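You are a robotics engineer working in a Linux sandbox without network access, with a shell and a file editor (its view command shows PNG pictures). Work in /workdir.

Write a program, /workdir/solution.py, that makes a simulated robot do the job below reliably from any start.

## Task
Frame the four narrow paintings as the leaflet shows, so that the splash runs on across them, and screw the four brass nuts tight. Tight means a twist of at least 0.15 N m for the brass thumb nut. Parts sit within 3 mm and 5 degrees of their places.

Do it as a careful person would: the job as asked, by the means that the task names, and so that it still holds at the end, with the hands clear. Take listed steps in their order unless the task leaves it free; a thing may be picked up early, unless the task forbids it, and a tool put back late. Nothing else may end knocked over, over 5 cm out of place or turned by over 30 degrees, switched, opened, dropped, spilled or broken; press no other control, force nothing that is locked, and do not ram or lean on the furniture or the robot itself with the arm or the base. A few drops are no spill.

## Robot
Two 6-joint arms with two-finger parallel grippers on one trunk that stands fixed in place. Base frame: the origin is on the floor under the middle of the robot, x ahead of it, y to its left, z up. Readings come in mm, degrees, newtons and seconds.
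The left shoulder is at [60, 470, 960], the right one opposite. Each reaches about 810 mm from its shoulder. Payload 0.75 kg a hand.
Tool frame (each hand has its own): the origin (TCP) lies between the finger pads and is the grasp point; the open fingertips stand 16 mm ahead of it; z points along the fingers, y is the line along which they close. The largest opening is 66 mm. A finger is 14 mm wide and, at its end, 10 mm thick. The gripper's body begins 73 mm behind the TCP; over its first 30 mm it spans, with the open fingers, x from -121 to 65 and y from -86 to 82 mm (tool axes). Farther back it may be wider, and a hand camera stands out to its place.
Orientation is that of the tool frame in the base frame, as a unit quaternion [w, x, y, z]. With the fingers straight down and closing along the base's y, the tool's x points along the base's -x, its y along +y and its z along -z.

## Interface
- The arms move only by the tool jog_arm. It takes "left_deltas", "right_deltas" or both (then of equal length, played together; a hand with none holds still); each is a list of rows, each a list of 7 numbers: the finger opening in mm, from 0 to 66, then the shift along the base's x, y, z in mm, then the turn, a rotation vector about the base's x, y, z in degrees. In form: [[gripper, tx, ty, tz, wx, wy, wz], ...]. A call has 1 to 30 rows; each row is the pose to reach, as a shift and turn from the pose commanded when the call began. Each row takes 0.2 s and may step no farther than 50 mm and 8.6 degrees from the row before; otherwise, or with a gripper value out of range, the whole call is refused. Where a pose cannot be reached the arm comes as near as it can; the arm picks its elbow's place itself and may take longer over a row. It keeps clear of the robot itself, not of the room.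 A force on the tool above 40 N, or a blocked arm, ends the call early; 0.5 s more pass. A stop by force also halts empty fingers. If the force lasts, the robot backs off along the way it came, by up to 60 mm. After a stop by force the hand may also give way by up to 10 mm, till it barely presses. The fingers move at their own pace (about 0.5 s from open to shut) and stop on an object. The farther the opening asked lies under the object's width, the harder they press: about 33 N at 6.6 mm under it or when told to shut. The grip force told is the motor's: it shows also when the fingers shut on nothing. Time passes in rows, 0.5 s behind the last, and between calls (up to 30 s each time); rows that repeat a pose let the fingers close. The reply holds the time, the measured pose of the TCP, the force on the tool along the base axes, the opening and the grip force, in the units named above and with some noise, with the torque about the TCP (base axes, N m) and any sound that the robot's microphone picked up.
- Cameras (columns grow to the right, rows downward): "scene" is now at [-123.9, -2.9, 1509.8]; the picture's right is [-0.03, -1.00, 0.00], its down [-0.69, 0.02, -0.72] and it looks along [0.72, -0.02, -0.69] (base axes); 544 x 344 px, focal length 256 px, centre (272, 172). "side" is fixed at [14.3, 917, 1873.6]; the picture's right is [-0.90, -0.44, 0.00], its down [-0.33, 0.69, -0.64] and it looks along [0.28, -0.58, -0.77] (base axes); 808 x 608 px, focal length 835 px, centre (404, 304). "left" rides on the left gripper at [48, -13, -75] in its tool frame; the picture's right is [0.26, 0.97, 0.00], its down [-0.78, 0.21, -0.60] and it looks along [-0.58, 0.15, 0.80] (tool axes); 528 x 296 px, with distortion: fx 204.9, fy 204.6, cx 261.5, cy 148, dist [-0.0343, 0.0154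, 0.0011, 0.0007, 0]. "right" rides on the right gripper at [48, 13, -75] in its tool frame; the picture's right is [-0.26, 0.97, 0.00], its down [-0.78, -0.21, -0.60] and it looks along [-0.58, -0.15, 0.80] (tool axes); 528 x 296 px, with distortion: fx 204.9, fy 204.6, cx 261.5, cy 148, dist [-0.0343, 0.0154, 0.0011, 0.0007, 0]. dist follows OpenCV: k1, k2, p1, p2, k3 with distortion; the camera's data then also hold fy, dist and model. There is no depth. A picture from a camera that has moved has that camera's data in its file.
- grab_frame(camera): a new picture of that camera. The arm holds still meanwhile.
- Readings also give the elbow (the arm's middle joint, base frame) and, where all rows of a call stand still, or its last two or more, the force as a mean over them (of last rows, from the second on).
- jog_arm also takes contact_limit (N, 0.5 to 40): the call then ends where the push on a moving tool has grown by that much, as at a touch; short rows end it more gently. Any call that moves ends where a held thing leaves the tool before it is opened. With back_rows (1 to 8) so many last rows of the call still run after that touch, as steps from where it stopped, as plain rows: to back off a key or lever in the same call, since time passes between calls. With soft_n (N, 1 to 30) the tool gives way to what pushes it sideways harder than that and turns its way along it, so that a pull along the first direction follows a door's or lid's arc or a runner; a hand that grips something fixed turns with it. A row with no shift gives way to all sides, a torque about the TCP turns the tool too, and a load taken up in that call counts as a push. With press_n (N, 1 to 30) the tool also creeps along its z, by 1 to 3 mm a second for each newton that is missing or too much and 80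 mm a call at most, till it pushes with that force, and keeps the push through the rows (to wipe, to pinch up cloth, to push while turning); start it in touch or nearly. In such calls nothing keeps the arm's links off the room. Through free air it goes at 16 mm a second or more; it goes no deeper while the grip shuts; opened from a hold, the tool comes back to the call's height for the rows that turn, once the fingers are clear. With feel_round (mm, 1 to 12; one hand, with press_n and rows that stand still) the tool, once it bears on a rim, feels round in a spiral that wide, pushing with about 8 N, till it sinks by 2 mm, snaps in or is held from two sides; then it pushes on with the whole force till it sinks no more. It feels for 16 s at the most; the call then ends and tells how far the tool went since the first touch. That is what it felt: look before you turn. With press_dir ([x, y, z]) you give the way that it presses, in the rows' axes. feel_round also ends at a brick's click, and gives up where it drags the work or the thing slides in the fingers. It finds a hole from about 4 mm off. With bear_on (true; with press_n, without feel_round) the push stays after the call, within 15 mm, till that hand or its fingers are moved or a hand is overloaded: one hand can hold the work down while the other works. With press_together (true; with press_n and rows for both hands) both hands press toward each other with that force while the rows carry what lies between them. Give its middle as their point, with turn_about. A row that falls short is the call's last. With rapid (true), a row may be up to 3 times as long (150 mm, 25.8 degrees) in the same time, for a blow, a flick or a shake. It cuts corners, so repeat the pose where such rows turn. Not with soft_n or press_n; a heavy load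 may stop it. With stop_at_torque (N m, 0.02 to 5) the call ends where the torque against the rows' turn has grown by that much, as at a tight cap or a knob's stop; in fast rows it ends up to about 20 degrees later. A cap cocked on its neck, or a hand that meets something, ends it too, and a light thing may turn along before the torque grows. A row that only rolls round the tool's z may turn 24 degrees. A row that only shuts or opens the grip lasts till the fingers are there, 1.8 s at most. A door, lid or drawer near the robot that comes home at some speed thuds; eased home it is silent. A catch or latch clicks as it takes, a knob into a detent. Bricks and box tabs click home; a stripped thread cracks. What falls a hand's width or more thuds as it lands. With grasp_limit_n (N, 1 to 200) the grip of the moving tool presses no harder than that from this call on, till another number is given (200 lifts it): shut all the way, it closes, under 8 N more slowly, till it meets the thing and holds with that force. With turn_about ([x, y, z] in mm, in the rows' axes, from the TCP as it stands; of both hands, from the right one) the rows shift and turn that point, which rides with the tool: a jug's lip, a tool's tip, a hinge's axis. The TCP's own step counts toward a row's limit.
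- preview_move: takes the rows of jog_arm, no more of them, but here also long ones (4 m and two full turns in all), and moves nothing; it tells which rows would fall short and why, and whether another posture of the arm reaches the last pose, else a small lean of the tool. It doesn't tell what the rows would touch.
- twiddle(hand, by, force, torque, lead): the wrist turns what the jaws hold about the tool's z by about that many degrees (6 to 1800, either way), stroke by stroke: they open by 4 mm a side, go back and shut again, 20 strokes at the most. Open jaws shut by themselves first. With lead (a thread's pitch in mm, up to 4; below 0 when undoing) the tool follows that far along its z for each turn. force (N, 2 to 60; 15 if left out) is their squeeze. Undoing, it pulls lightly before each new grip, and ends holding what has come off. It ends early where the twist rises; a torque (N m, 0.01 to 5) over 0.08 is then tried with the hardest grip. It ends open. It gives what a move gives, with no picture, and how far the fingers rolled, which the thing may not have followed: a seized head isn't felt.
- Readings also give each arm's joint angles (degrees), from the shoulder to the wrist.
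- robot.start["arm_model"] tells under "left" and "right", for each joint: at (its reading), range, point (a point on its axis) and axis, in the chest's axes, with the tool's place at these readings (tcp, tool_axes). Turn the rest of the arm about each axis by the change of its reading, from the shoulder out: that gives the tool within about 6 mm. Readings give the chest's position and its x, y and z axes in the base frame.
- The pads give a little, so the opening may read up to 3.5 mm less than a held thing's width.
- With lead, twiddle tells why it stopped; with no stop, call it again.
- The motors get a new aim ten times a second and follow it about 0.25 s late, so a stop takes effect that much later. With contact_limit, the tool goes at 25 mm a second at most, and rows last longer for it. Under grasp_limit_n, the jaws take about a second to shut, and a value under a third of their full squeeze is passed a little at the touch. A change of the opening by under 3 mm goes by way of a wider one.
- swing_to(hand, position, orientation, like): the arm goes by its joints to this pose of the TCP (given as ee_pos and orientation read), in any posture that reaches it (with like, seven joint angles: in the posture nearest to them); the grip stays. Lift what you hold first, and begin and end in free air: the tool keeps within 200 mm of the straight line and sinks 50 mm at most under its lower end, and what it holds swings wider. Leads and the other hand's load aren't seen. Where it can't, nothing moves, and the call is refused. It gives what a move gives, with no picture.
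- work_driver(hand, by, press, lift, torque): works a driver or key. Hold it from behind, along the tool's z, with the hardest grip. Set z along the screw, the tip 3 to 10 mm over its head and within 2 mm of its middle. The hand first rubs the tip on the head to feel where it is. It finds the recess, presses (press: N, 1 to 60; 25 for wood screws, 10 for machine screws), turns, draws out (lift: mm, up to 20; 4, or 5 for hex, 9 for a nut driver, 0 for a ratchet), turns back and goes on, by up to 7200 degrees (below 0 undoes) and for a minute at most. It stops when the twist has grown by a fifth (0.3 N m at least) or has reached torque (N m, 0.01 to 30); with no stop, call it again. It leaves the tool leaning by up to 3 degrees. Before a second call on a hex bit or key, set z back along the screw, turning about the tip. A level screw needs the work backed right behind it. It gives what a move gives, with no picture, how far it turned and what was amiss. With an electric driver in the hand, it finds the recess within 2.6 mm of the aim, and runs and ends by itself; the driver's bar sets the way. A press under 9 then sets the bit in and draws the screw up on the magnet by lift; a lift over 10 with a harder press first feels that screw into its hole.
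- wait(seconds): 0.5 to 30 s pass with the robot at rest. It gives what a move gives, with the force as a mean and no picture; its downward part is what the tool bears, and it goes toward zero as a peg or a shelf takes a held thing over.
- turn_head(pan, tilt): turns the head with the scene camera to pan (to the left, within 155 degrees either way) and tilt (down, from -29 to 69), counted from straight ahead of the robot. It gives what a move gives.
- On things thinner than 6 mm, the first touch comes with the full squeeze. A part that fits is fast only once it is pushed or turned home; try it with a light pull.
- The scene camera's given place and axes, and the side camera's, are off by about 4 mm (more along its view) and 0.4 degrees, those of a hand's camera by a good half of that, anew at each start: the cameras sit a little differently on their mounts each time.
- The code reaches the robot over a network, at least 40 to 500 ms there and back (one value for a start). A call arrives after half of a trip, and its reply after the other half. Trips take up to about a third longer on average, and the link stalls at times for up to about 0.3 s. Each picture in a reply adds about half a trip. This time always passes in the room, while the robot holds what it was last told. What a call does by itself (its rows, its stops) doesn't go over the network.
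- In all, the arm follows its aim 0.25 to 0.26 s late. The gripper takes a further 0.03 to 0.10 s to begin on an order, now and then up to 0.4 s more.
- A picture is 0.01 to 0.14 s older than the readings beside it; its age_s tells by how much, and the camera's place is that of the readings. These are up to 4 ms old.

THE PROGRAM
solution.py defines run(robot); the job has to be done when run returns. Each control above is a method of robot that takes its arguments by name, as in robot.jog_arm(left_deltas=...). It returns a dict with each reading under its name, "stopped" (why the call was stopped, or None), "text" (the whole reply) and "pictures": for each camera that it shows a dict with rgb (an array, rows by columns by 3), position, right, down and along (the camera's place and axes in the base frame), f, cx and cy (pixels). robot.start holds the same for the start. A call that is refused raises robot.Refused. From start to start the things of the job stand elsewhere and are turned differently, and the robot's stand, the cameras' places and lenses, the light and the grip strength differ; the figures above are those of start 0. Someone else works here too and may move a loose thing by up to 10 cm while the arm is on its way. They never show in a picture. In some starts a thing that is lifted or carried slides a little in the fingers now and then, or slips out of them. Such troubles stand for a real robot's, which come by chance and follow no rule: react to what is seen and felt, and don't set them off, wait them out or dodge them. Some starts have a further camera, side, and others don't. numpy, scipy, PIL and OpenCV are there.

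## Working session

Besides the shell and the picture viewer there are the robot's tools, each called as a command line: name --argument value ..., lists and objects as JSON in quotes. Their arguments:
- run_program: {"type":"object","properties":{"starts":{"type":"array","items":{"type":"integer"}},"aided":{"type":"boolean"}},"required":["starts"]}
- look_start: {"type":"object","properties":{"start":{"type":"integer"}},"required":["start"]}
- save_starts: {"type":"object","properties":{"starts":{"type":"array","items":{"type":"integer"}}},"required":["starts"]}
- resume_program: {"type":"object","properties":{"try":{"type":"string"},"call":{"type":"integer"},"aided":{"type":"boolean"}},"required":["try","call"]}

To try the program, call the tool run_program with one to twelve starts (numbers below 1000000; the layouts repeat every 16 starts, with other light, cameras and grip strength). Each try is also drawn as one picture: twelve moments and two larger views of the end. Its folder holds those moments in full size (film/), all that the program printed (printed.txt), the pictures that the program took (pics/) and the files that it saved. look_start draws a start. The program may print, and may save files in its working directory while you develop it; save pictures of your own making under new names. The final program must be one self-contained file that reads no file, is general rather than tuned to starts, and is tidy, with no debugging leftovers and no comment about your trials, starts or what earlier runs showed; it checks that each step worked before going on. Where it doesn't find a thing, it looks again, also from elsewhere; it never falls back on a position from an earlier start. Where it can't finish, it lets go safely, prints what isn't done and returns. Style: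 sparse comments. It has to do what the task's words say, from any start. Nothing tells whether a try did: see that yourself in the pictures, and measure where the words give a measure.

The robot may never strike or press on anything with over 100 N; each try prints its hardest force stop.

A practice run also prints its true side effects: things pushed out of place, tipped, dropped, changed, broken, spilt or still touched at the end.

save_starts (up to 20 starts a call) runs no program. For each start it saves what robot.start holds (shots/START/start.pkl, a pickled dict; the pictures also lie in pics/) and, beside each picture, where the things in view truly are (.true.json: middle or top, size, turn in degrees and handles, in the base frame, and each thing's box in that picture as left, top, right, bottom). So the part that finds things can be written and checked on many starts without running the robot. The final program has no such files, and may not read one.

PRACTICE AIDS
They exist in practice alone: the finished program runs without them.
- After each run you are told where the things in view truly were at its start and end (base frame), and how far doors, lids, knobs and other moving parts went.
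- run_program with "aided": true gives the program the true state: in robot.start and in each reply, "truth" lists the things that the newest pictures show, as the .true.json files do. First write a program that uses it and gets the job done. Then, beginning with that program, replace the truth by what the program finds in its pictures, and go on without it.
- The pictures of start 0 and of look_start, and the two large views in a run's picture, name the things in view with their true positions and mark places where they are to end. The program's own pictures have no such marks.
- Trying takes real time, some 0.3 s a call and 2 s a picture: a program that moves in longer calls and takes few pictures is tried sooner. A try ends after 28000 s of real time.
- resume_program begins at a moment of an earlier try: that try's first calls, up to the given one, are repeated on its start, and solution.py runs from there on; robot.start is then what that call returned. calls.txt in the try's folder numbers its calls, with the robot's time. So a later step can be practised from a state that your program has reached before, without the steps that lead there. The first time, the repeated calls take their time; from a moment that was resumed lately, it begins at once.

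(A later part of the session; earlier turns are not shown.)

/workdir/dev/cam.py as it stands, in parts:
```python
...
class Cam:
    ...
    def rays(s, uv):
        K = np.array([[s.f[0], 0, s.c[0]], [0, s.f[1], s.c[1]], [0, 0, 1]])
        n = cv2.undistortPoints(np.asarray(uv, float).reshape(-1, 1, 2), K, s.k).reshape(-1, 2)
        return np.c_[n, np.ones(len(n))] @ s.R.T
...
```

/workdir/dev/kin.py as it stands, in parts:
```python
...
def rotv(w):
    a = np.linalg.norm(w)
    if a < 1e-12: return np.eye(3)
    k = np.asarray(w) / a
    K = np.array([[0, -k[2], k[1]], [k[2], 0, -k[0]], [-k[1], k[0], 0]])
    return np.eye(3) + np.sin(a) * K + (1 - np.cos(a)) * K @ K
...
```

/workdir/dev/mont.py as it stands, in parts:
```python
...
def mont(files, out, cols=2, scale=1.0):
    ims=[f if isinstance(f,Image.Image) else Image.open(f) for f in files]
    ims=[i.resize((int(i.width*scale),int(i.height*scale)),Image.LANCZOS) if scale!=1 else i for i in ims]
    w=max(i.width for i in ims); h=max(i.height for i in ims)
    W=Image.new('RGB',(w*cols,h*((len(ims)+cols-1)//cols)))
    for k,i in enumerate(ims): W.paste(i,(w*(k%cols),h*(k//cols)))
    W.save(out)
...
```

```bash
cd /workdir; cat dev/kin.py dev/jbase.py dev/wbase.py dev/cam.py
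```

```text
import numpy as np
from scipy.spatial.transform import Rotation as Rot
J = [0, 1, 3, 4, 5, 6]
def rotv(w):
    a = np.linalg.norm(w)
    if a < 1e-12: return np.eye(3)
    k = np.asarray(w) / a
    K = np.array([[0, -k[2], k[1]], [k[2], 0, -k[0]], [-k[1], k[0], 0]])
    return np.eye(3) + np.sin(a) * K + (1 - np.cos(a)) * K @ K
def logR(R): return Rot.from_matrix(R).as_rotvec()
TOOL = np.array([[0, 0, 1.0], [0, 1, 0], [-1, 0, 0]])
class Kin:
    """canonical arm: q in rad, signs as read"""
    A, B, C, E = np.hypot(59.55, 300), 300.0, 199.7, np.arctan2(59.55, 300)
    def __init__(s, side):
        s.sg = 1 if side == 'left' else -1
        s.sh = np.array([60, 470 * s.sg, 960.0])
    def frames(s, q):
        sg = s.sg
        R = rotv([0, 0, -sg * q[0]]); p = s.sh.copy()
        ax = [np.array([0, 0, -sg * 1.0])]; pt = [p.copy()]
        ax.append(R[:, 1].copy()); pt.append(p.copy())
        R = R @ rotv([0, q[1], 0]); p = p + R @ [59.55, 0, 300.0]
        ax.append(R[:, 1].copy()); pt.append(p.copy())
        R = R @ rotv([0, q[2] - np.pi / 2, 0]); p = p + R @ [300.0, 0, 0]
        ax.append(-sg * R[:, 0]); pt.append(p.copy())
        R = R @ rotv([-sg * q[3], 0, 0])
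        ax.append(R[:, 1].copy()); pt.append(p.copy())
        R = R @ rotv([0, q[4], 0])
        ax.append(-sg * R[:, 0]); pt.append(p.copy())
        R = R @ rotv([-sg * q[5], 0, 0]); p = p + R @ [s.C, 0, 0]
        return p, R @ TOOL, np.array(ax), np.array(pt)
    def fk(s, q): return s.frames(q)[:2]
    def jac(s, q):
        p, R, ax, pt = s.frames(q)
        return np.vstack([np.cross(ax, p - pt).T, ax.T])
    def ik(s, p, R):
        w = p - s.C * R[:, 2] - s.sh
        r, d = np.hypot(w[0], w[1]), np.linalg.norm(w)
        if d >= s.A + s.B: return None
        a1 = np.arctan2(w[1], w[0])
        el = np.arctan2(w[2], r) + np.arccos((s.A**2 + d * d - s.B**2) / (2 * s.A * d))
        q2 = np.pi / 2 - el - s.E
        q3 = np.pi - np.arccos((s.A**2 + s.B**2 - d * d) / (2 * s.A * s.B)) + s.E
        M = (rotv([0, 0, a1]) @ rotv([0, q2 + q3 - np.pi / 2, 0])).T @ R @ TOOL.T
        a4 = np.arctan2(M[1, 0], -M[2, 0]); a5 = np.arccos(np.clip(M[0, 0], -1, 1)); a6 = np.arctan2(M[0, 1], M[0, 2])
        return np.array([-s.sg * a1, q2, q3, -s.sg * a4, a5, -s.sg * a6])
import time, pickle, os
def quat_R(q): return Rot.from_quat([q[1], q[2], q[3], q[0]]).as_matrix()
def R_quat(R):
    q = Rot.from_matrix(R).as_quat(); return [float(q[3]), float(q[0]), float(q[1]), float(q[2])]
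DOWN = np.diag([-1.0, 1.0, -1.0])
def down(yaw=0, pitch=0, roll=0):
    return Rot.from_euler('z', yaw, degrees=True).as_matrix() @ DOWN @ Rot.from_euler('yx', [pitch, roll], degrees=True).as_matrix()
H = ('left', 'right')
class JBot:
    def __init__(s, robot):
        s.r = robot; s.last = robot.start; s.log = []; s.K = {h: Kin(h) for h in H}
        s.q = {h: s.read(h) for h in H}; s.g = {h: 66 for h in H}
    def read(s, h): return s.K[h].ik(np.array(s.last[h + '_ee_pos']), quat_R(s.last[h + '_orientation']))
    def call(s, name, tag=None, **kw):
        t = time.time(); r = getattr(s.r, name)(**kw)
        r['real'] = time.time() - t; r['tag'] = tag
        s.log.append((name, kw, r))
        if 'left_ee_pos' in r: s.last = r
        r['cmdq'] = dict(s.q)
        return r
    def swing(s, h, p, R):
        s.q[h] = s.K[h].ik(np.array(p, float), R)
        return s.call('swing_to', hand=h, position=[float(x) for x in p], orientation=R_quat(R))
    def play(s, paths, tag=None, **kw):
        for h, qs in paths.items():
            p0, R0 = s.K[h].fk(s.q[h]); rows = []
            for q in qs:
                p, R = s.K[h].fk(q); rows.append([float(x) for x in (s.g[h], *(p - p0), *np.degrees(logR(R @ R0.T)))])
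            kw[h + '_deltas'] = rows; s.q[h] = qs[-1]
        return s.call('jog_arm', tag=tag, **kw)
    def save(s): pickle.dump(s.log, open('log.pkl', 'wb'))
def edges(K, q):
    p, R, ax, pt = K.frames(q); r = np.hypot(*(pt[3] - pt[1])[:2])
    lo = np.array([-.18, (r - 280) / 700, -.2, -.25, -.25, -.28]); hi = np.array([.18, 1.7 + (r - 280) / 225, .88, .25, .25, .28])
    return np.radians((lo + hi) / 2), np.radians((hi - lo) / 2)
TH = {'left': ([0.83, 0.19, -0.33, -5.66, -1.68, -0.41], [-7.70, -4.72, -0.52], [0.24, -0.15, -0.83]),
      'right': ([-0.35, -0.07, -0.15, 2.24, 2.39, 2.98], [7.61, -2.54, 0.66], [0.04, 0.18, -0.35])}
class WBot(JBot):
    def solve(s, h, p, R):
        off, t, w = TH[h]; B = rotv(np.radians(w)); K = s.K[h]
        return K.ik(B.T @ (np.array(p, float) - K.sh - t) + K.sh, B.T @ R) - np.radians(off)
    def true(s, h):
        off, t, w = TH[h]; B = rotv(np.radians(w)); K = s.K[h]; p, R = K.fk(s.read(h) + np.radians(off))
        return B @ (p - K.sh) + K.sh + t, B @ R
    def go(s, h, p, R=None, g=None, step=4, tag=None, **kw):
        R = s.R[h] if R is None else R; s.R[h] = R
        if g is not None: s.g[h] = g
        des = s.solve(h, p, R); cur = s.read(h); D = np.radians
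        N = min(27, max(2, int(np.ceil(np.max(np.abs(des - cur) / [1, 1, 1.5, 3, 3, 4]) / D(step)))))
        d = np.sign(des - cur) * (np.abs(des - cur) > D(.04)); qs = []
        for k in list(range(1, N + 1)) + [N]:
            t = k / N; t = t * (1.5 - .5 * t * t); qq = cur + (des - cur) * t; sag, dl = edges(s.K[h], qq); qs.append(qq - sag + dl * d)
        qs.append(des - sag)
        r = s.play({h: qs}, tag=tag, rapid=True, **kw); pt, Rt = s.true(h); r['true'] = (pt, Rt); r['want'] = (np.array(p, float), R); r['hand'] = h
        return r
    def grip(s, h, g, **kw):
        s.g[h] = g; r = s.play({h: [s.q[h]] * 2}, tag='grip', **kw); r['true'] = s.true(h); r['hand'] = h
        return r
    def pic(s, h, tag):
        r = s.call('grab_frame', camera=h, tag=tag); r['reading'] = s.last; r['pose'] = {k: s.true(k) for k in H}
    def begin(s):
        s.R = {h: down(0) for h in H}
        s.swing('left', [350, 330, 980], down(0)); s.swing('right', [350, -300, 980], down(0))
import numpy as np, cv2
class Cam:
    def __init__(s, pic):
        s.rgb = pic['rgb']; s.h, s.w = s.rgb.shape[:2]
        s.p = np.array(pic['position'], float)
        u, _, vt = np.linalg.svd(np.array([pic['right'], pic['down'], pic['along']], float).T); s.R = u @ vt
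        s.f = np.array([pic['f'], pic.get('fy', pic['f'])]); s.c = np.array([pic['cx'], pic['cy']], float)
        s.k = np.array(pic.get('dist', [0] * 5), float)
    def lens(s, P):
        z = np.maximum(P[..., 2], 1e-3); x, y = P[..., 0] / z, P[..., 1] / z
        r2 = np.minimum(x * x + y * y, 4.0); k1, k2, p1, p2, k3 = s.k
        g = 1 + r2 * (k1 + r2 * (k2 + r2 * k3))
        return np.stack([x * g + 2 * p1 * x * y + p2 * (r2 + 2 * x * x), y * g + p1 * (r2 + 2 * y * y) + 2 * p2 * x * y], -1) * s.f + s.c
    def project(s, P): return s.lens((np.asarray(P, float) - s.p) @ s.R)
    def rays(s, uv):
        K = np.array([[s.f[0], 0, s.c[0]], [0, s.f[1], s.c[1]], [0, 0, 1]])
        n = cv2.undistortPoints(np.asarray(uv, float).reshape(-1, 1, 2), K, s.k).reshape(-1, 2)
        return np.c_[n, np.ones(len(n))] @ s.R.T
    def on_plane(s, uv, z):
        d = s.rays(uv); return s.p + d * ((z - s.p[2]) / d[:, 2:])
```

```bash
cd /workdir; cat dev/track0.py dev/fiterr.py dev/colors.py; cat solution.py | tail -60
```

```text
import numpy as np, cv2
from kin import *; from cam import *
from scipy import ndimage as ndi
def seg(a, b, n1, n2, step):
    a, b = np.array(a, float), np.array(b, float); L = np.linalg.norm(b - a); n = max(1, int(round(L / step)))
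    t = (np.arange(n) + .5) / n
    return np.c_[a + t[:, None] * (b - a), np.tile(np.r_[(b - a) / L, n1, n2], (n, 1))]
def box_edges(lo, hi, step):
    out = []; B = np.array([lo, hi], float); I = np.eye(3)
    for k in range(3):
        i, j = (k + 1) % 3, (k + 2) % 3
        for si in (0, 1):
            for sj in (0, 1):
                a = B[0].copy(); a[i] = B[si, i]; a[j] = B[sj, j]; b = a.copy(); b[k] = B[1, k]
                out.append(seg(a, b, I[i] * (2 * si - 1), I[j] * (2 * sj - 1), step))
    return np.vstack(out)
def pin_outline(c, r, z0, z1, ch, eye, n=12):
    """silhouette of a chamfered pin"""
    a = np.arctan2(eye[1] - c[1], eye[0] - c[0]); out = []
    d = np.hypot(eye[0] - c[0], eye[1] - c[1]); half = np.arccos(min(r / d, 1))
    for s in (-1, 1):
        u = np.array([np.cos(a + s * half), np.sin(a + s * half), 0])
        for z in np.linspace(z0 + 1, z1 - ch - .5, max(2, int((z1 - z0) / 4))):
            out.append(np.r_[np.r_[c, z] + r * u, 0, 0, 1, u])
    for t in np.linspace(-1, 1, 5):
        u = np.array([np.cos(a + t * half * .7), np.sin(a + t * half * .7), 0])
        out.append(np.r_[np.r_[c, z0] + r * u, -u[1], u[0], 0, u])
        el = np.arctan2(eye[2] - z1, d)
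        b = a + np.pi + t * (np.pi - half) * .6; u = np.array([np.cos(b), np.sin(b), 0])
        steep = (eye - np.r_[c, z1]) @ (u + [0, 0, 1]) > 0
        out.append(np.r_[np.r_[c, z1 - ch] + r * u if steep else np.r_[c, z1] + (r - ch) * u, -u[1], u[0], 0, u])
    return np.array(out)
def board_pts(eye, g):
    E = box_edges([-107, -154.5, 0], [107, 154.5, g['th']], 8)
    v = eye - E[:, :3]; f1 = (v * E[:, 6:9]).sum(1) > 0; f2 = (v * E[:, 9:12]).sum(1) > 0
    E = E[f1 != f2]; out = [np.c_[E[:, :6], E[:, 6:9] + E[:, 9:12], -np.ones(len(E))]]
    for x in (-40, 40):
        for y in (-97.5, -32.5, 32.5, 97.5):
            o = pin_outline(np.array([x, y]), g['pr'], g['th'], g['ph'], g['pc'], eye); out.append(np.c_[o, np.ones(len(o))])
    return np.vstack(out)
def measure(cam, img, P, T, N, pol, rng):
    u = cam.project(P); t = cam.project(P + .1 * T) - u; t /= np.linalg.norm(t, axis=1)[:, None] + 1e-9
    n = np.c_[-t[:, 1], t[:, 0]]; n *= np.sign(((cam.project(P + .1 * N) - u) * n).sum(1))[:, None]
    s = np.arange(-rng - 1, rng + 1.01, .5)
    xy = (u[:, None] + s[None, :, None] * n[:, None]).astype(np.float32)
    pr = cv2.remap(img, xy[..., 0], xy[..., 1], cv2.INTER_CUBIC, borderMode=cv2.BORDER_REPLICATE)
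    g = -(pr[:, 2:] - pr[:, :-2]) * pol[:, None]
    k = np.clip(np.argmax(g[:, 1:-1], 1) + 1, 1, g.shape[1] - 2); i = np.arange(len(g))
    a, b, c = g[i, k - 1], g[i, k], g[i, k + 1]
    off = s[k + 1] + .5 * np.clip((a - c) / (2 * (a - 2 * b + c) - 1e-9), -1, 1)
    return u, n, off, b
def fit_board(cam, origin, mask, g, rngs=(4, 3, 2, 2)):
    img = cv2.GaussianBlur(cam.rgb[..., 0].astype(np.float32), (0, 0), .5)
    for rng in rngs:
        S = board_pts(cam.p - origin, g); P = S[:, :3] + origin
        u = cam.project(P); ok = (u[:, 0] > 4) & (u[:, 0] < cam.w - 5) & (u[:, 1] > 4) & (u[:, 1] < cam.h - 5) & ((P - cam.p) @ cam.R[:, 2] > 20)
        ok[ok] = ~mask[u[ok, 1].astype(int), u[ok, 0].astype(int)]
        S, P = S[ok], P[ok]
        u, n, off, st = measure(cam, img, P, S[:, 3:6], S[:, 6:9], S[:, 9], rng)
        tgt = (u * n).sum(1) + off; w0 = np.clip(st / 15, 0, 1) ** 2
        for it in range(4):
            r = tgt - (cam.project(P) * n).sum(1); Jm = np.zeros((len(P), 6)); u0 = cam.project(P)
            for k in range(6):
                d = np.zeros(6); d[k] = 1e-3
                Jm[:, k] = ((cam.project(P - d[:3] - np.cross(d[3:], P - cam.p) / 100) - u0) * n).sum(1) / 1e-3
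            w = w0 / (1 + (r / (rng / 4)) ** 2) ** 2
            H = Jm.T @ (Jm * w[:, None]) + 1e-4 * np.eye(6); d = np.linalg.solve(H, Jm.T @ (w * r))
            cam.p = cam.p + d[:3]; cam.R = rotv(d[3:] / 100) @ cam.R
    return dict(S=S, r=r, w=w, u=u, H=H)
import sys,pickle; sys.path.insert(0,'dev')
from track0 import *; from base import *
from scipy.optimize import least_squares
np.set_printoptions(precision=2,suppress=True,linewidth=200,formatter={'float':lambda x:'%6.2f'%x})
out=pickle.load(open('dev/pnp3.pkl','rb'))
def grav(K,q):
    p,R,ax,pt=K.frames(q)
    ms=[(.8,(pt[1]+pt[2])/2),(.8,(pt[2]+pt[3])/2),(.9,pt[3]+R[:,2]*70)]
    t=np.zeros(6)
    for j in range(1,6):
        for k,(m,c) in enumerate(ms):
            if j<=k+1 or k==2: t[j]+=ax[j]@np.cross(c-pt[j],[0,0,-9.81*m])/1000
    return t
for h in ('left','right'):
    K=Kin(h); D=[]
    for o in out:
        if o['h']!=h: continue
        p=np.array(o['last'][h+'_ee_pos']); Rq=quat_R(o['last'][h+'_orientation'])
        q=K.ik(p,Rq); p,R=K.fk(q); c0=o['c0']
        D.append(dict(q=q,p=p,R=R,cp=R.T@(c0.p-p),cR=R.T@c0.R,c=o['c'],H=o['f']['H'],g=grav(K,q),e=q-K.ik(*o['cmd'][h])))
    print(h,'cam in tool',np.mean([d['cp'] for d in D],0),np.std([d['cp'] for d in D],0),np.degrees(np.std([logR(d['cR']@D[0]['cR'].T) for d in D],0)))
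    names=dict(off=6,cam=6,base=6,grav=6,err=6,tcp=3,gain=6)
    def model(x,d,use):
        P={};i=0
        for n in use: P[n]=x[i:i+names[n]]; i+=names[n]
        q=d['q'].copy()
        if 'off' in P: q+=np.radians(P['off'])
        if 'grav' in P: q+=np.radians(P['grav']*d['g'])
        if 'err' in P: q+=P['err']*d['e']
        if 'gain' in P: q+=np.radians(P['gain']*d['q'])
        p,R=K.fk(q)
        if 'tcp' in P: R=rotv(np.radians(P['tcp']))@R
        if 'base' in P: B=rotv(np.radians(P['base'][3:])); p=B@(p-K.sh)+K.sh+P['base'][:3]; R=B@R
        cp,cR=d['cp'],d['cR']
        if 'cam' in P: cp=cp+P['cam'][:3]; cR=rotv(np.radians(P['cam'][3:]))@cR
        return p+R@cp,R@cR,P
    for use in (['off','cam'],['off','cam','base'],['off','cam','grav'],['off','cam','tcp'],['off','cam','base','tcp'],['off','cam','grav','err'],['off','cam','base','grav','err'],['off','cam','base','grav','err','tcp','gain']):
        def errs(x):
            E=[]
            for d in D:
                p,R,P=model(x,d,use); E.append(np.r_[d['c'].p-p,logR(d['c'].R@R.T)*100])
            return np.array(E),P
        Ws=[np.linalg.cholesky(np.linalg.inv(np.linalg.inv(d['H'])*.5**2+np.diag([.5]*3+[.3]*3)**2)).T for d in D]
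        f=lambda x:np.r_[np.concatenate([W@e for W,e in zip(Ws,errs(x)[0])]),x*.1]
        r=least_squares(f,np.zeros(sum(names[n] for n in use)),loss='soft_l1')
        E,P=errs(r.x); print(use,'cost %.0f'%r.cost,'rms',E[:,:3].std(0),np.degrees(E[:,3:].std(0)/100))
        for k,v in P.items(): print('      ',k,v)
import sys,pickle,json,glob; sys.path.insert(0,'dev')
from kin import *; from cam import *
from PIL import Image; from mont import mont
np.set_printoptions(precision=2,suppress=True,linewidth=220,formatter={'float':lambda x:'%5.2f'%x})
def things(s):
    th={}
    for f in glob.glob(f'shots/{s}/pics/*.true.json'):
        for t in json.load(open(f))['things']: th[(t['name'],tuple(t['centre']))]=t
    return list(th.values())
if __name__=='__main__':
  ims=[]
  for s in range(16):
    d=pickle.load(open(f'shots/{s}/start.pkl','rb')); T=things(s); b=[t for t in T if 'board' in t['name']][0]['centre']
    for cn in ('scene',):
        c=Cam(d['pictures'][cn]); L=np.log(c.rgb.astype(np.float32)+4); F=np.dstack([L[...,0]-L[...,1],L[...,1]-L[...,2],L[...,1]])
        def smp(P):
            u=c.project(np.array(P)).astype(np.float32); return cv2.remap(F,u[None,:,0],u[None,:,1],cv2.INTER_LINEAR)[0]
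        mat=np.median(smp([[b[0]+x,b[1]+y,746] for x in (-125,-120) for y in range(-300,300,10)]),0)
        tab=np.median(smp([[b[0]+x,b[1]+y,740] for x in range(-100,200,10) for y in (520,540,-520)]),0)
        o='%2d mat %s tab %s'%(s,mat,tab-mat)
        for k in ('block','short','nut'):
            v=[]
            for t in T:
                if k in t['name']:
                    a=np.radians(t['yaw']); v+=[np.array(t['centre'])+[np.cos(a)*u,np.sin(a)*u,2] for u in np.linspace(-.3,.3,9)*t['size'][0]*(k!='nut')]
            o+=' %s %s'%(k,np.median(smp(v),0)-mat)
        print(o)
    c=Cam(d['pictures']['side'])
    u,v=np.meshgrid(np.linspace(211,-211,330),np.linspace(1,0,236)); P=np.dstack([b[0]+249+147*v,b[1]+u,741+263*v]); uv=c.project(P).astype(np.float32)
    ims.append(Image.fromarray(cv2.remap(c.rgb,uv[...,0],uv[...,1],cv2.INTER_CUBIC)))
  mont(ims,'pics/m.png',4)
TH = {'left': ([0.83, 0.19, -0.33, -5.66, -1.68, -0.41], [-7.70, -4.72, -0.52], [0.24, -0.15, -0.83]),
      'right': ([-0.35, -0.07, -0.15, 2.24, 2.39, 2.98], [7.61, -2.54, 0.66], [0.04, 0.18, -0.35])}
class WBot(JBot):
    def solve(s, h, p, R):
        off, t, w = TH[h]; B = rotv(np.radians(w)); K = s.K[h]
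        return K.ik(B.T @ (np.array(p, float) - K.sh - t) + K.sh, B.T @ R) - np.radians(off)
    def true(s, h):
        off, t, w = TH[h]; B = rotv(np.radians(w)); K = s.K[h]; p, R = K.fk(s.read(h) + np.radians(off))
        return B @ (p - K.sh) + K.sh + t, B @ R
    def go(s, h, p, R=None, g=None, step=4, tag=None, **kw):
        R = s.R[h] if R is None else R; s.R[h] = R
        if g is not None: s.g[h] = g
        des = s.solve(h, p, R); cur = s.read(h); D = np.radians
        N = min(27, max(2, int(np.ceil(np.max(np.abs(des - cur) / [1, 1, 1.5, 3, 3, 4]) / D(step)))))
        d = np.sign(des - cur) * (np.abs(des - cur) > D(.04)); qs = []
        for k in list(range(1, N + 1)) + [N]:
            t = k / N; t = t * (1.5 - .5 * t * t); qq = cur + (des - cur) * t; sag, dl = edges(s.K[h], qq); qs.append(qq - sag + dl * d)
        qs.append(des - sag)
        r = s.play({h: qs}, tag=tag, rapid=True, **kw); pt, Rt = s.true(h); r['true'] = (pt, Rt); r['want'] = (np.array(p, float), R); r['hand'] = h
        return r
    def grip(s, h, g, **kw):
        s.g[h] = g; r = s.play({h: [s.q[h]] * 2}, tag='grip', **kw); r['true'] = s.true(h); r['hand'] = h
        return r
    def pic(s, h, tag):
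        r = s.call('grab_frame', camera=h, tag=tag); r['reading'] = s.last; r['pose'] = {k: s.true(k) for k in H}
    def begin(s):
        s.R = {h: down(0) for h in H}
        s.swing('left', [350, 330, 980], down(0)); s.swing('right', [350, -300, 980], down(0))

def run(robot):
    b = WBot(robot)
    def sw(h, p, R):
        b.R[h] = R; b.swing(h, *b.K[h].fk(b.solve(h, p, R)))
    try:
        b.begin()
        def show(h, name, p, yaw, g, z, dist):
            o = 'left' if h == 'right' else 'right'; sg = 1 if h == 'left' else -1
            b.go(h, [p[0], p[1], 860], down(yaw), g=g); b.pic(h, name + '_high')
            b.go(h, [p[0], p[1], 800]); b.pic(h, name + '_low')
            b.go(h, [p[0], p[1], z], step=1.5); b.pic(h, name + '_at')
            b.grip(h, 0)
            b.go(h, [p[0], p[1], 920], step=2); b.pic(h, name + '_held')
            Rs = rotv([-sg * np.radians(80), 0, 0]) @ down(0); P = np.array([400, sg * 70, 980.])
            sw(h, P, Rs)
            Ro = rotv([sg * np.radians(85), 0, 0]) @ down(90 * sg)
            for k, dd in enumerate(dist):
                sw(o, P + Rs[:, 2] * 20 - Ro @ [48 - .25 * dd, 0, -75 + .97 * dd], Ro); b.call('wait', seconds=.5)
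                b.pic(o, name + '_under%d' % k)
            sw(o, [350, -sg * 330, 980], down(0))
            sw(h, [p[0], p[1], 920], down(yaw)); b.go(h, [p[0], p[1], z + 12]); b.go(h, [p[0], p[1], z - 1], step=1); b.grip(h, g); b.go(h, [p[0], p[1], 900])
        show('right', 'block', [381, -210], 90, 50, 765, [125])
        show('left', 'painting', [406, 320], -90, 66, 766, [135])
        show('left', 'nut', [391, 488], 0, 45, 767, [120])
        show('right', 'short', [423, -370], 0, 40, 772, [150])
        b.go('left', [306, 215, 860], down(90), g=0); b.go('left', [306, 215, 785], step=1.5); b.pic('left', 'stud')
        for y in (200, 190, 180, 170):
            b.go('left', [306, y, 785], tag='push')
        b.go('left', [306, 215, 785]); b.go('left', [306, 215, 860])
    finally:
        b.save()
```

View /workdir/start0/pics/000_scene.png

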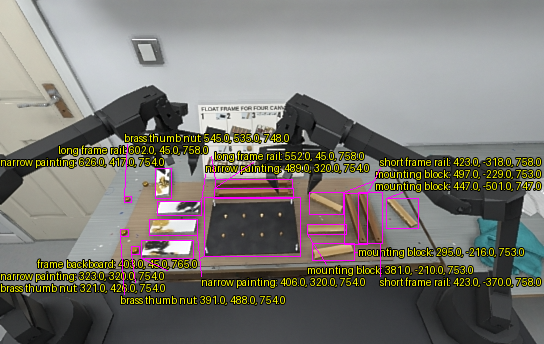

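View /workdir/start0/pics/000_side.png

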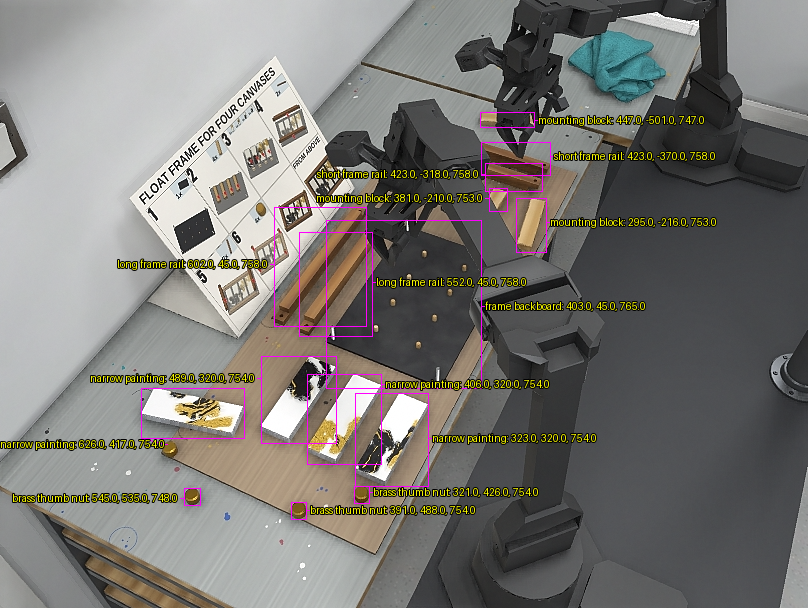

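```bash
cd /workdir; ls runs/008_start0 runs/008_start0/pics runs/008_start0/pics/x runs/007_start0/pics/x pics shots/0 shots/0/pics; cat dev/mont.py; cat shots/0/pics/*scene.true.json | head -c 3000
```

```text
pics:
all_a.png
all_b.png
leaf0.png
m.png
tab0.png
x

runs/008_start0:
calls.txt
film
film.png
log.pkl
pics
printed.txt
solution.py

runs/008_start0/pics:
000_left.json
000_left.png
000_right.json
000_right.png
000_scene.json
000_scene.png
000_side.json
000_side.png
005_right.json
005_right.png
007_right.json
007_right.png
009_right.json
009_right.png
013_right.json
013_right.png
018_left.json
018_left.png
029_left.json
029_left.png
031_left.json
031_left.png
033_left.json
033_left.png
037_left.json
037_left.png
042_right.json
042_right.png
053_left.json
053_left.png
055_left.json
055_left.png
057_left.json
057_left.png
061_left.json
061_left.png
066_right.json
066_right.png
077_right.json
077_right.png
079_right.json
079_right.png
081_right.json
081_right.png
085_right.json
085_right.png
090_left.json
090_left.png
101_left.json
101_left.png

shots/0:
pics
start.pkl

shots/0/pics:
000_left.json
000_left.png
000_left.true.json
000_right.json
000_right.png
000_right.true.json
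000_scene.json
000_scene.png
000_scene.true.json
000_side.json
000_side.png
000_side.true.json
import sys
from PIL import Image
def mont(files, out, cols=2, scale=1.0):
    ims=[f if isinstance(f,Image.Image) else Image.open(f) for f in files]
    ims=[i.resize((int(i.width*scale),int(i.height*scale)),Image.LANCZOS) if scale!=1 else i for i in ims]
    w=max(i.width for i in ims); h=max(i.height for i in ims)
    W=Image.new('RGB',(w*cols,h*((len(ims)+cols-1)//cols)))
    for k,i in enumerate(ims): W.paste(i,(w*(k%cols),h*(k//cols)))
    W.save(out)
if __name__=='__main__':
    mont(sys.argv[4:], sys.argv[1], int(sys.argv[2]), float(sys.argv[3]))
{"time_s": 0.0, "things": [{"name": "frame backboard", "centre": [403.0, 45.0, 765.0], "size": [309.0, 214.0, 39.0], "yaw": -90.0, "tilt": 0, "foot_top_z": [746.0, 785.0], "box": [204, 197, 300, 256]}, {"name": "mounting block", "centre": [295.0, -216.0, 753.0], "size": [129.0, 29.0, 15.0], "yaw": -82.0, "tilt": 0, "foot_top_z": [746.0, 761.0], "box": [312, 243, 354, 260]}, {"name": "narrow painting", "centre": [489.0, 320.0, 754.0], "size": [50.0, 150.0, 16.0], "yaw": 0.0, "tilt": 0, "foot_top_z": [746.0, 762.0], "box": [157, 201, 201, 215]}, {"name": "mounting block", "centre": [381.0, -210.0, 753.0], "size": [129.0, 29.0, 15.0], "yaw": -90.0, "tilt": 0, "foot_top_z": [746.0, 761.0], "box": [307, 224, 346, 234]}, {"name": "narrow painting", "centre": [323.0, 320.0, 754.0], "size": [50.0, 150.0, 16.0], "yaw": -180.0, "tilt": 0, "foot_top_z": [746.0, 762.0], "box": [141, 240, 193, 258]}, {"name": "mounting block", "centre": [447.0, -501.0, 747.0], "size": [129.0, 29.0, 15.0], "yaw": 19.0, "tilt": 0, "foot_top_z": [740.0, 755.0], "box": [386, 198, 418, 228]}, {"name": "narrow painting", "centre": [626.0, 417.0, 754.0], "size": [50.0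, 151.0, 16.0], "yaw": 103.0, "tilt": 0, "foot_top_z": [746.0, 762.0], "box": [155, 168, 171, 198]}, {"name": "mounting block", "centre": [497.0, -229.0, 753.0], "size": [129.0, 29.0, 15.0], "yaw": -126.0, "tilt": 0, "foot_top_z": [746.0, 761.0], "box": [309, 192, 343, 214]}, {"name": "narrow painting", "centre": [406.0, 320.0, 754.0], "size": [50.0, 151.0, 16.0], "yaw": 0.0, "tilt": 0, "foot_top_z": [746.0, 762.0], "box": [149, 219, 197, 235]}, {"name": "long frame rail", "centre": [552.0, 45.0, 758.0], "size": [309.0, 20.0, 24.0], "yaw": -90.0, "tilt": 0, "foot_top_z": [746.0, 770.0], "box": [214, 188, 293, 198]}, {"name": "short frame rail", "centre": [423.0, -318.0, 758.0], "size": [214.0, 20.0, 24.0], "yaw": 0.0, "tilt": 0, "foot_top_z": [746.0, 770.0], "box": [344, 193, 367, 244]}, {"name": "long frame rail", "centre": [602.0, 45.0, 758.0], "size": [309.0, 20.0, 24.0], "yaw": -90.0, "tilt": 0, "foot_top_z": [746.0, 770.0], "box": [215, 179, 292, 188]}, {"name": "short frame rail", "centre": [423.0, -370.0, 758.0], "size": [214.0, 20.0, 24.0], "yaw": 0.0, "tilt": 0, "foot_top_z": [746.0, 770.0], "box": [358, 192, 382, 243]}, {"name": "brass thumb nut", "centre": [321.0, 426.0, 754.0], "size": [21.0, 21.0, 16.0], "yaw": -93.0, "tilt": 0, "foot_top_z": [746.0, 762.0], "box": [131, 246, 139, 254]}, {"name": "brass thumb nut", "centre": [391.0, 488.0, 754.0], "size": [21.0, 21.0, 16.0], "yaw": -97.0, "tilt": 0, "foot_top_z": [746.0, 762.0], "box": [120, 229, 128, 236]}, {"name": "brass thumb nut", "centre": [545.0, 535.0, 748.0], "size": [21.0, 21.0, 16.0], "yaw": -91.0, "tilt": 0, "foot_top_z": [740.0, 756.0], "box": [124, 196, 131, 202]}]}ls: cannot access 'runs/008_start0/pics/x': No such file or directory
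ls: cannot access 'runs/007_start0/pics/x': No such file or directory
```

```bash
cd /workdir; ls pics/x; python dev/mont.py pics/m.png 3 1.0 $(ls runs/008_start0/pics/0[0-9][1-9]_*.png runs/008_start0/pics/090_left.png runs/008_start0/pics/101_left.png | sort | head -21)
```

```text
block_at_r.png
block_held_r.png
block_high_r.png
block_low_r.png
block_shut_r.png
block_under0_l.png
block_under_l.png
fingers15_l.png
fingers15_r.png
fingers29_l.png
fingers29_r.png
fingers50_l.png
fingers50_r.png
fingers66_l.png
fingers66_r.png
nut_at_l.png
nut_held_l.png
nut_high_l.png
nut_low_l.png
nut_under0_r.png
painting_at_l.png
painting_held_l.png
painting_high_l.png
painting_low_l.png
painting_shut_l.png
painting_under0_r.png
short_at_r.png
short_held_r.png
short_high_r.png
short_low_r.png
short_under0_l.png
stud_l.png
```

View /workdir/pics/m.png

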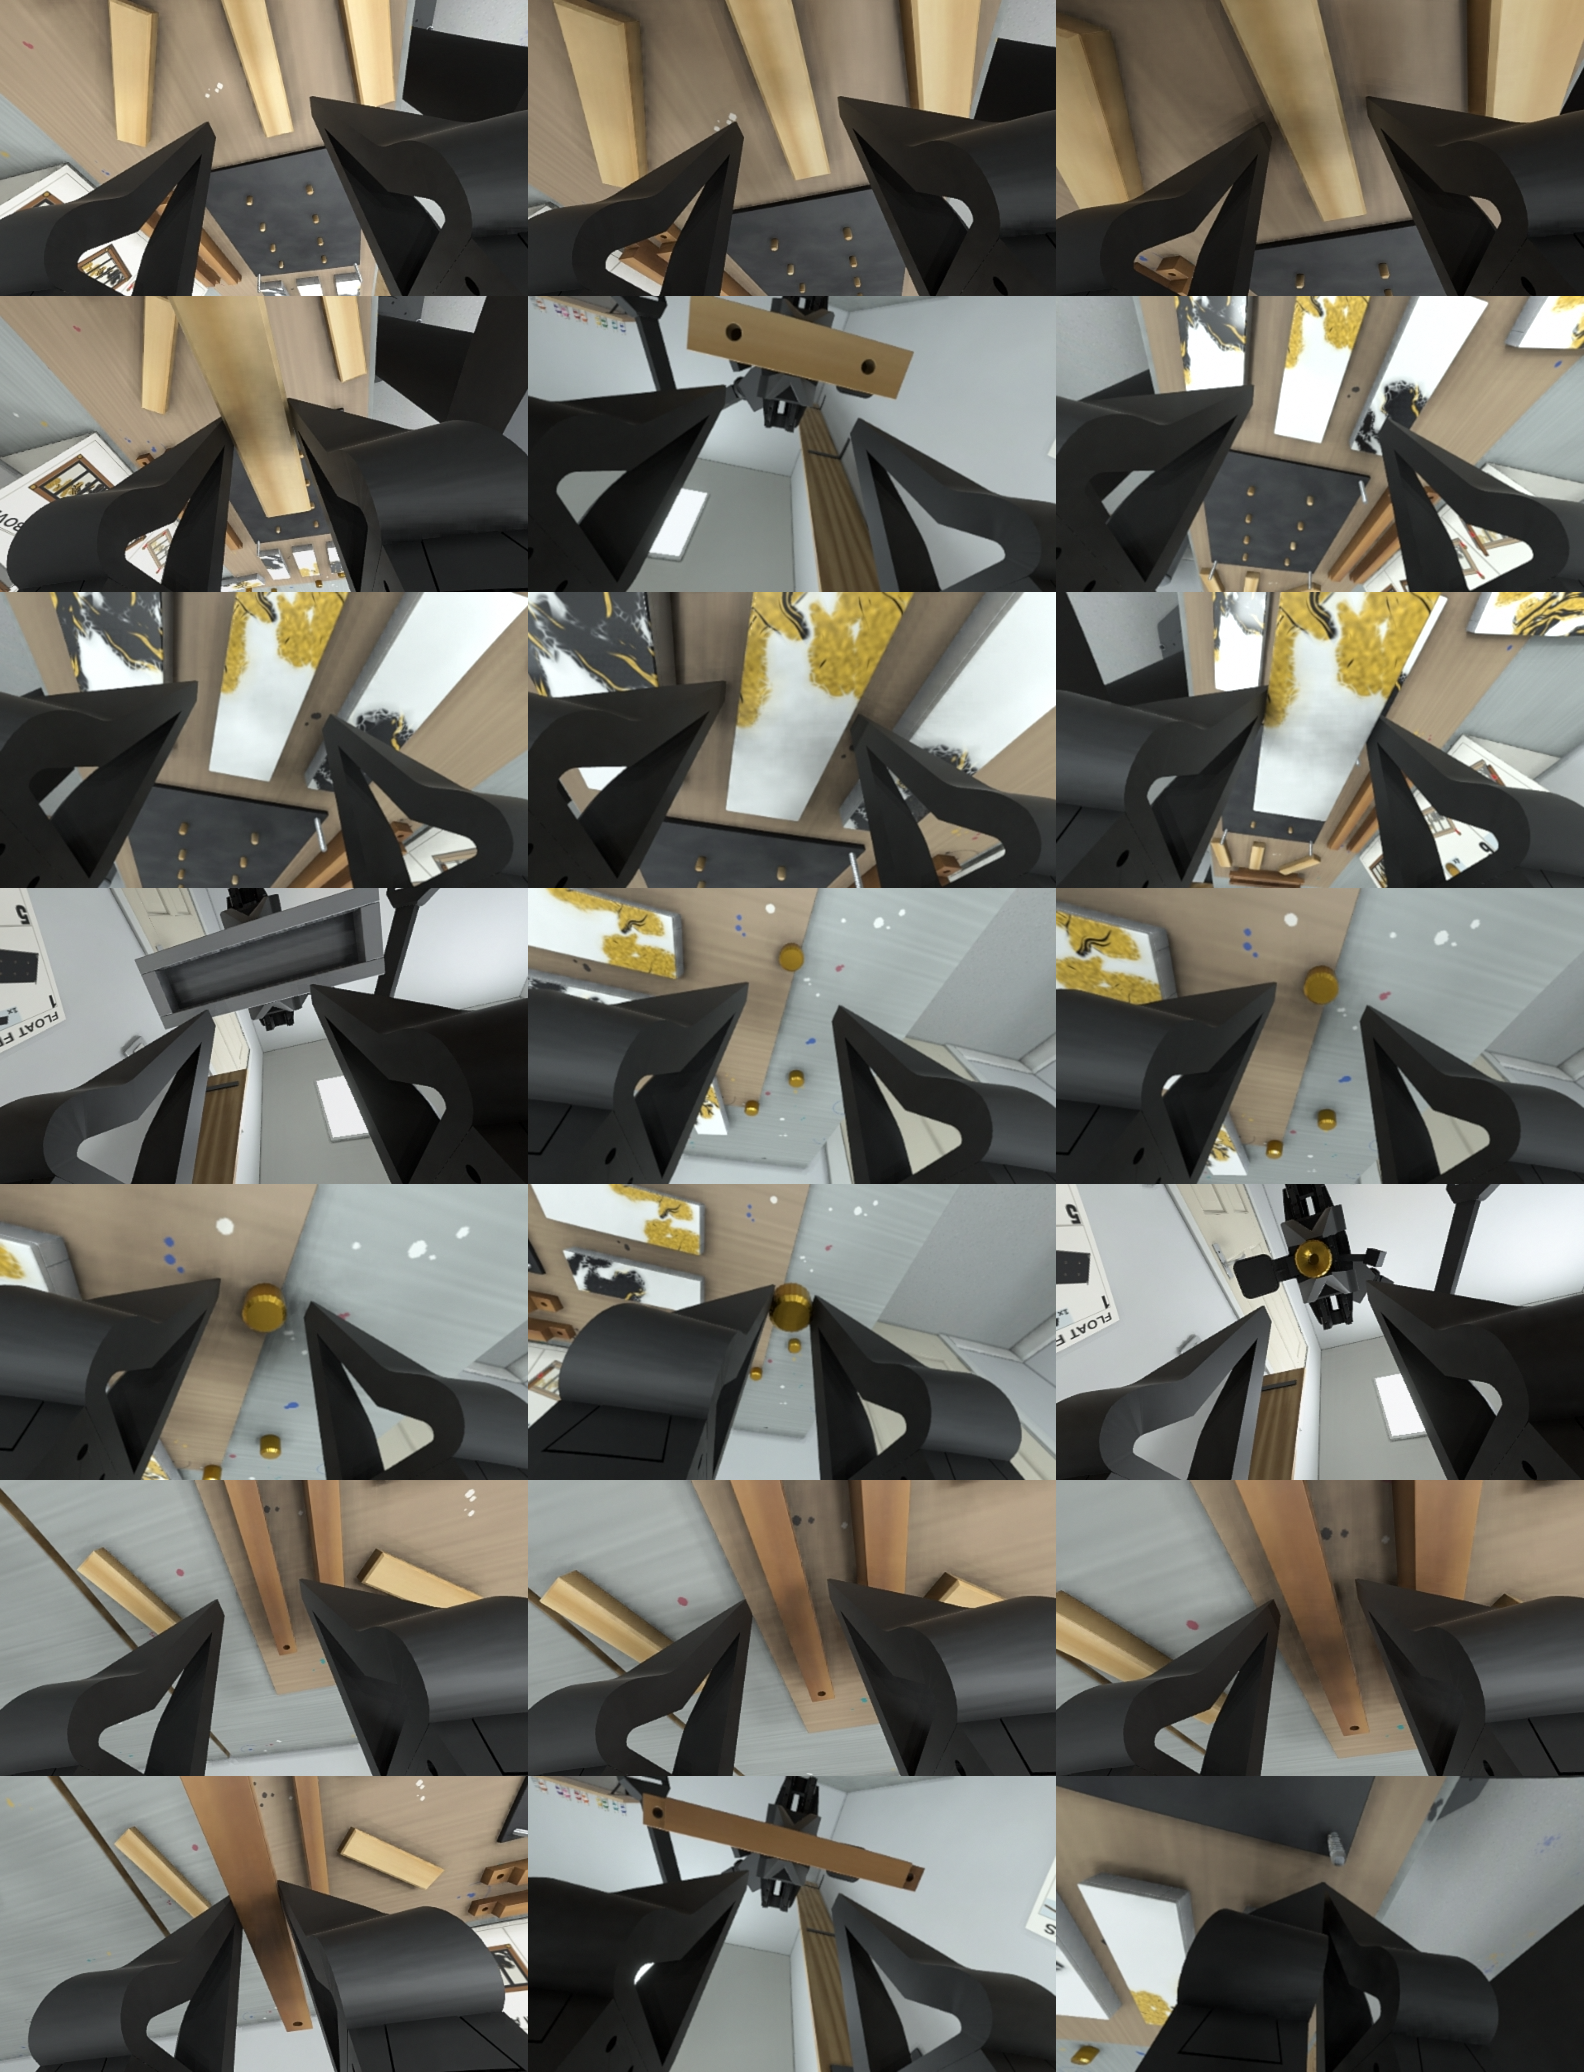

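```bash
cd /workdir; cat > /tmp/a.py <<'E'
import sys; sys.path.insert(0,'dev')
from PIL import Image, ImageDraw
import numpy as np
from mont import mont
ims=[]
for n in ('fingers66_l','fingers29_l','fingers66_r','fingers29_r'):
    a=np.array(Image.open(f'pics/x/{n}.png').convert('RGB')).astype(float)
    a=(255*(a/255)**.55).astype(np.uint8)
    im=Image.fromarray(a).resize((792,444),Image.LANCZOS); d=ImageDraw.Draw(im)
    for x in range(0,528,50): d.line([(x*1.5,0),(x*1.5,6)],fill='red'); d.text((x*1.5+2,6),str(x),fill='red')
    for y in range(0,296,50): d.line([(0,y*1.5),(6,y*1.5)],fill='red'); d.text((8,y*1.5),str(y),fill='red')
    ims.append(im)
mont(ims,'pics/m.png',2)
E
python /tmp/a.py; python - <<'E'
import pickle
L=pickle.load(open('/workdir/runs/007_start0/log.pkl','rb'))
for n,kw,r in L:
    if n=='grab_frame': print(r['tag'],kw, r['reading'][kw['camera']+'_opening'], {k:v for k,v in r['pictures'][kw['camera']].items() if k not in('rgb',)} if r['tag']=='fingers66' else '')
E
```

```text
fingers66 {'camera': 'left'} 66.0 {'position': array([376. , 546.3, 977.3]), 'right': array([-0.3317,  0.9392, -0.0896]), 'down': array([0.7583, 0.3219, 0.5668]), 'along': array([ 0.5611,  0.1201, -0.819 ]), 'f': 204.9, 'cx': 261.5, 'cy': 148.0, 'fy': 204.6, 'dist': array([-0.0343,  0.0154,  0.0011,  0.0007,  0.    ]), 'model': 'radial', 'age_s': 0.015}
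fingers50 {'camera': 'left'} 50.0 
fingers29 {'camera': 'left'} 28.9 
fingers15 {'camera': 'left'} 15.1 
fingers66 {'camera': 'right'} 66.2 {'position': array([ 347.3, -609.8,  972.5]), 'right': array([ 0.1699,  0.9845, -0.0433]), 'down': array([ 0.7781, -0.1071,  0.619 ]), 'along': array([ 0.6048, -0.1389, -0.7842]), 'f': 204.9, 'cx': 261.5, 'cy': 148.0, 'fy': 204.6, 'dist': array([-0.0343,  0.0154,  0.0011,  0.0007,  0.    ]), 'model': 'radial', 'age_s': 0.039}
fingers50 {'camera': 'right'} 50.2 
fingers29 {'camera': 'right'} 29.3 
fingers15 {'camera': 'right'} 15.1 
block_high {'camera': 'right'} 50.1 
block_low {'camera': 'right'} 50.1 
block_at {'camera': 'right'} 50.1 
block_shut {'camera': 'right'} 28.2 
block_held {'camera': 'right'} 28.2 
block_under {'camera': 'left'} 65.8 
painting_high {'camera': 'left'} 65.8 
painting_low {'camera': 'left'} 65.8 
painting_at {'camera': 'left'} 65.8 
painting_shut {'camera': 'left'} 49.0 
painting_held {'camera': 'left'} 49.0 
```

View /workdir/pics/m.png

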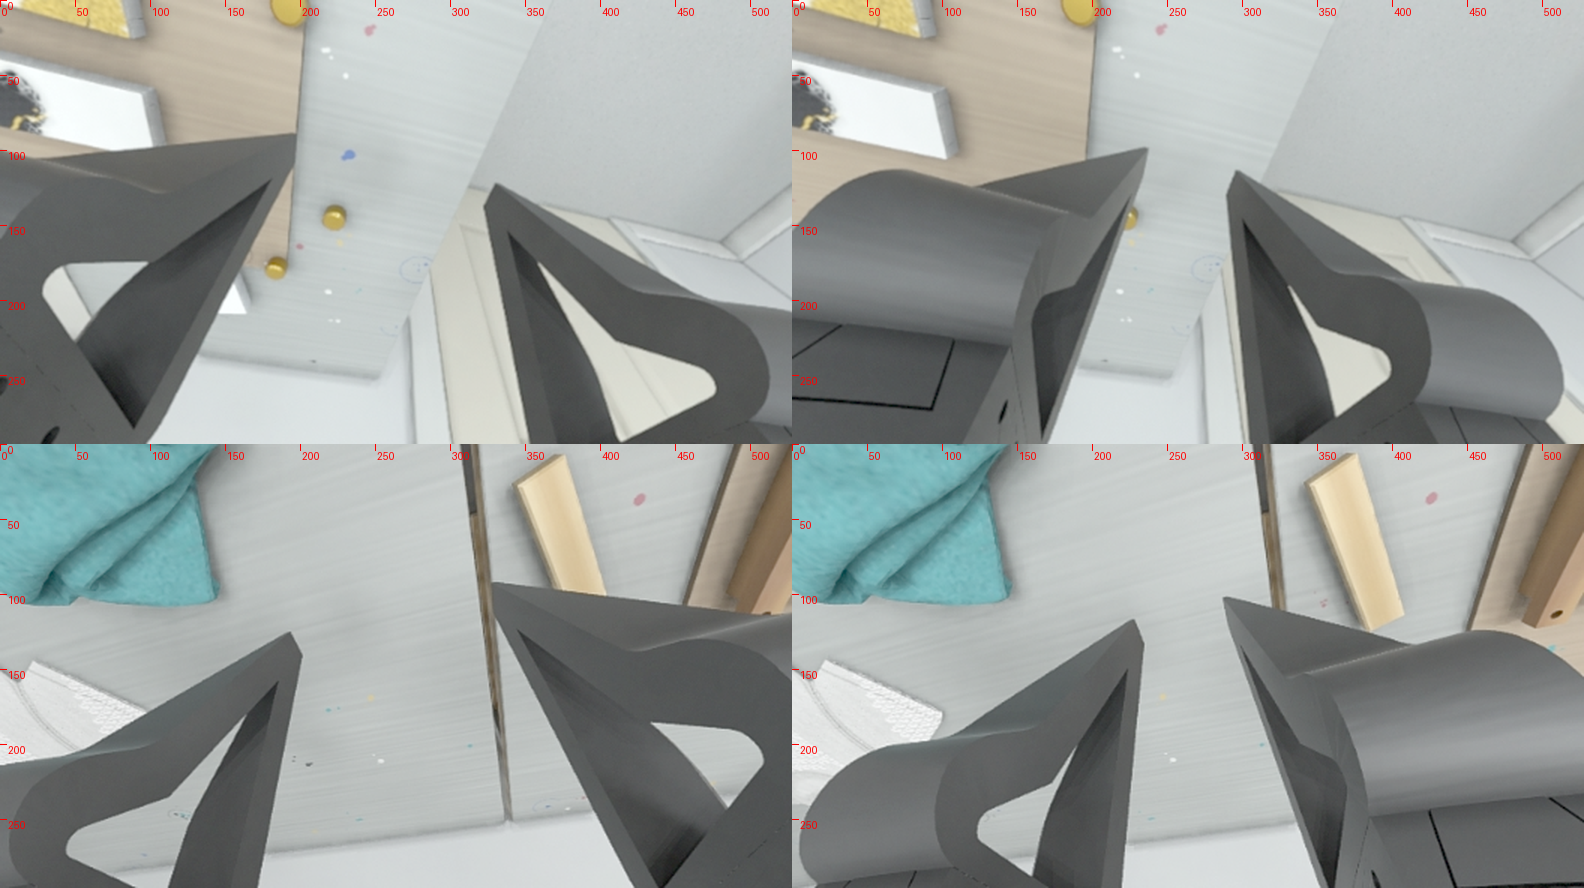

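```bash
cd /workdir; cat > /tmp/a.py <<'E'
import sys,pickle; sys.path.insert(0,'dev')
from kin import *; from cam import *
np.set_printoptions(precision=1,suppress=True)
L=pickle.load(open('runs/007_start0/log.pkl','rb'))
MR={'left':(-31.18,-23.98,72.42),'right':(-25.71,-33.37,100.78)}
ME={'left':((1.39,-.33,-.16),(.09,-.19,.19)),'right':((1.85,1.77,2.08),(.05,-.19,.93))}
def cam(h,pic):
    c=Cam(pic); c.p=np.array([47.67,-12.68 if h=='left' else 12.68,-75])+ME[h][0]; c.R=rotv(np.radians(ME[h][1]))@rotv(np.radians(MR[h])); return c
P={(r['tag'],kw['camera']):r['pictures'][kw['camera']] for n,kw,r in L if n=='grab_frame'}
def bp(c,uv,y):
    d=c.rays(np.array(uv)/1.5-.17); return c.p+d*((y-c.p[1])/d[:,1:2])
c=cam('left',P['fingers66','left'])
print(bp(c,[(496,184),(485,204),(527,443),(633,289),(700,297),(750,325),(769,380),(760,425)],33))
print(bp(c,[(296,133),(295,160),(148,443),(165,193)],-33))
c=cam('right',P['fingers66','right'])
print(bp(c,[(290,188),(302,212),(258,443),(152,298),(80,310),(25,345),(9,400)],-33))
print(bp(c,[(493,138),(495,168),(662,443),(625,205)],33))
E
python /tmp/a.py
```

```text
[[  8.5  33.   14.2]
 [  0.1  33.   14.5]
 [-16.2  33.  -52.1]
 [ 22.8  33.  -43.1]
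 [ 29.1  33.  -49.7]
 [ 30.7  33.  -54.8]
 [ 27.9  33.  -59.5]
 [ 24.   33.  -62.3]]
[[  8.9 -33.   15.2]
 [ -1.1 -33.   16.8]
 [ -6.6 -33.  -60.3]
 [ 25.8 -33.  -46.5]]
[[  8.3 -33.   16.4]
 [ -1.3 -33.   15.6]
 [-15.  -33.  -50. ]
 [ 22.8 -33.  -41.5]
 [ 29.4 -33.  -48.7]
 [ 30.9 -33.  -54.3]
 [ 27.9 -33.  -58.7]]
[[ 10.2  33.   10.8]
 [ -0.1  33.   11.8]
 [  1.7  33.  -60.4]
 [ 26.1  33.  -46.6]]
```

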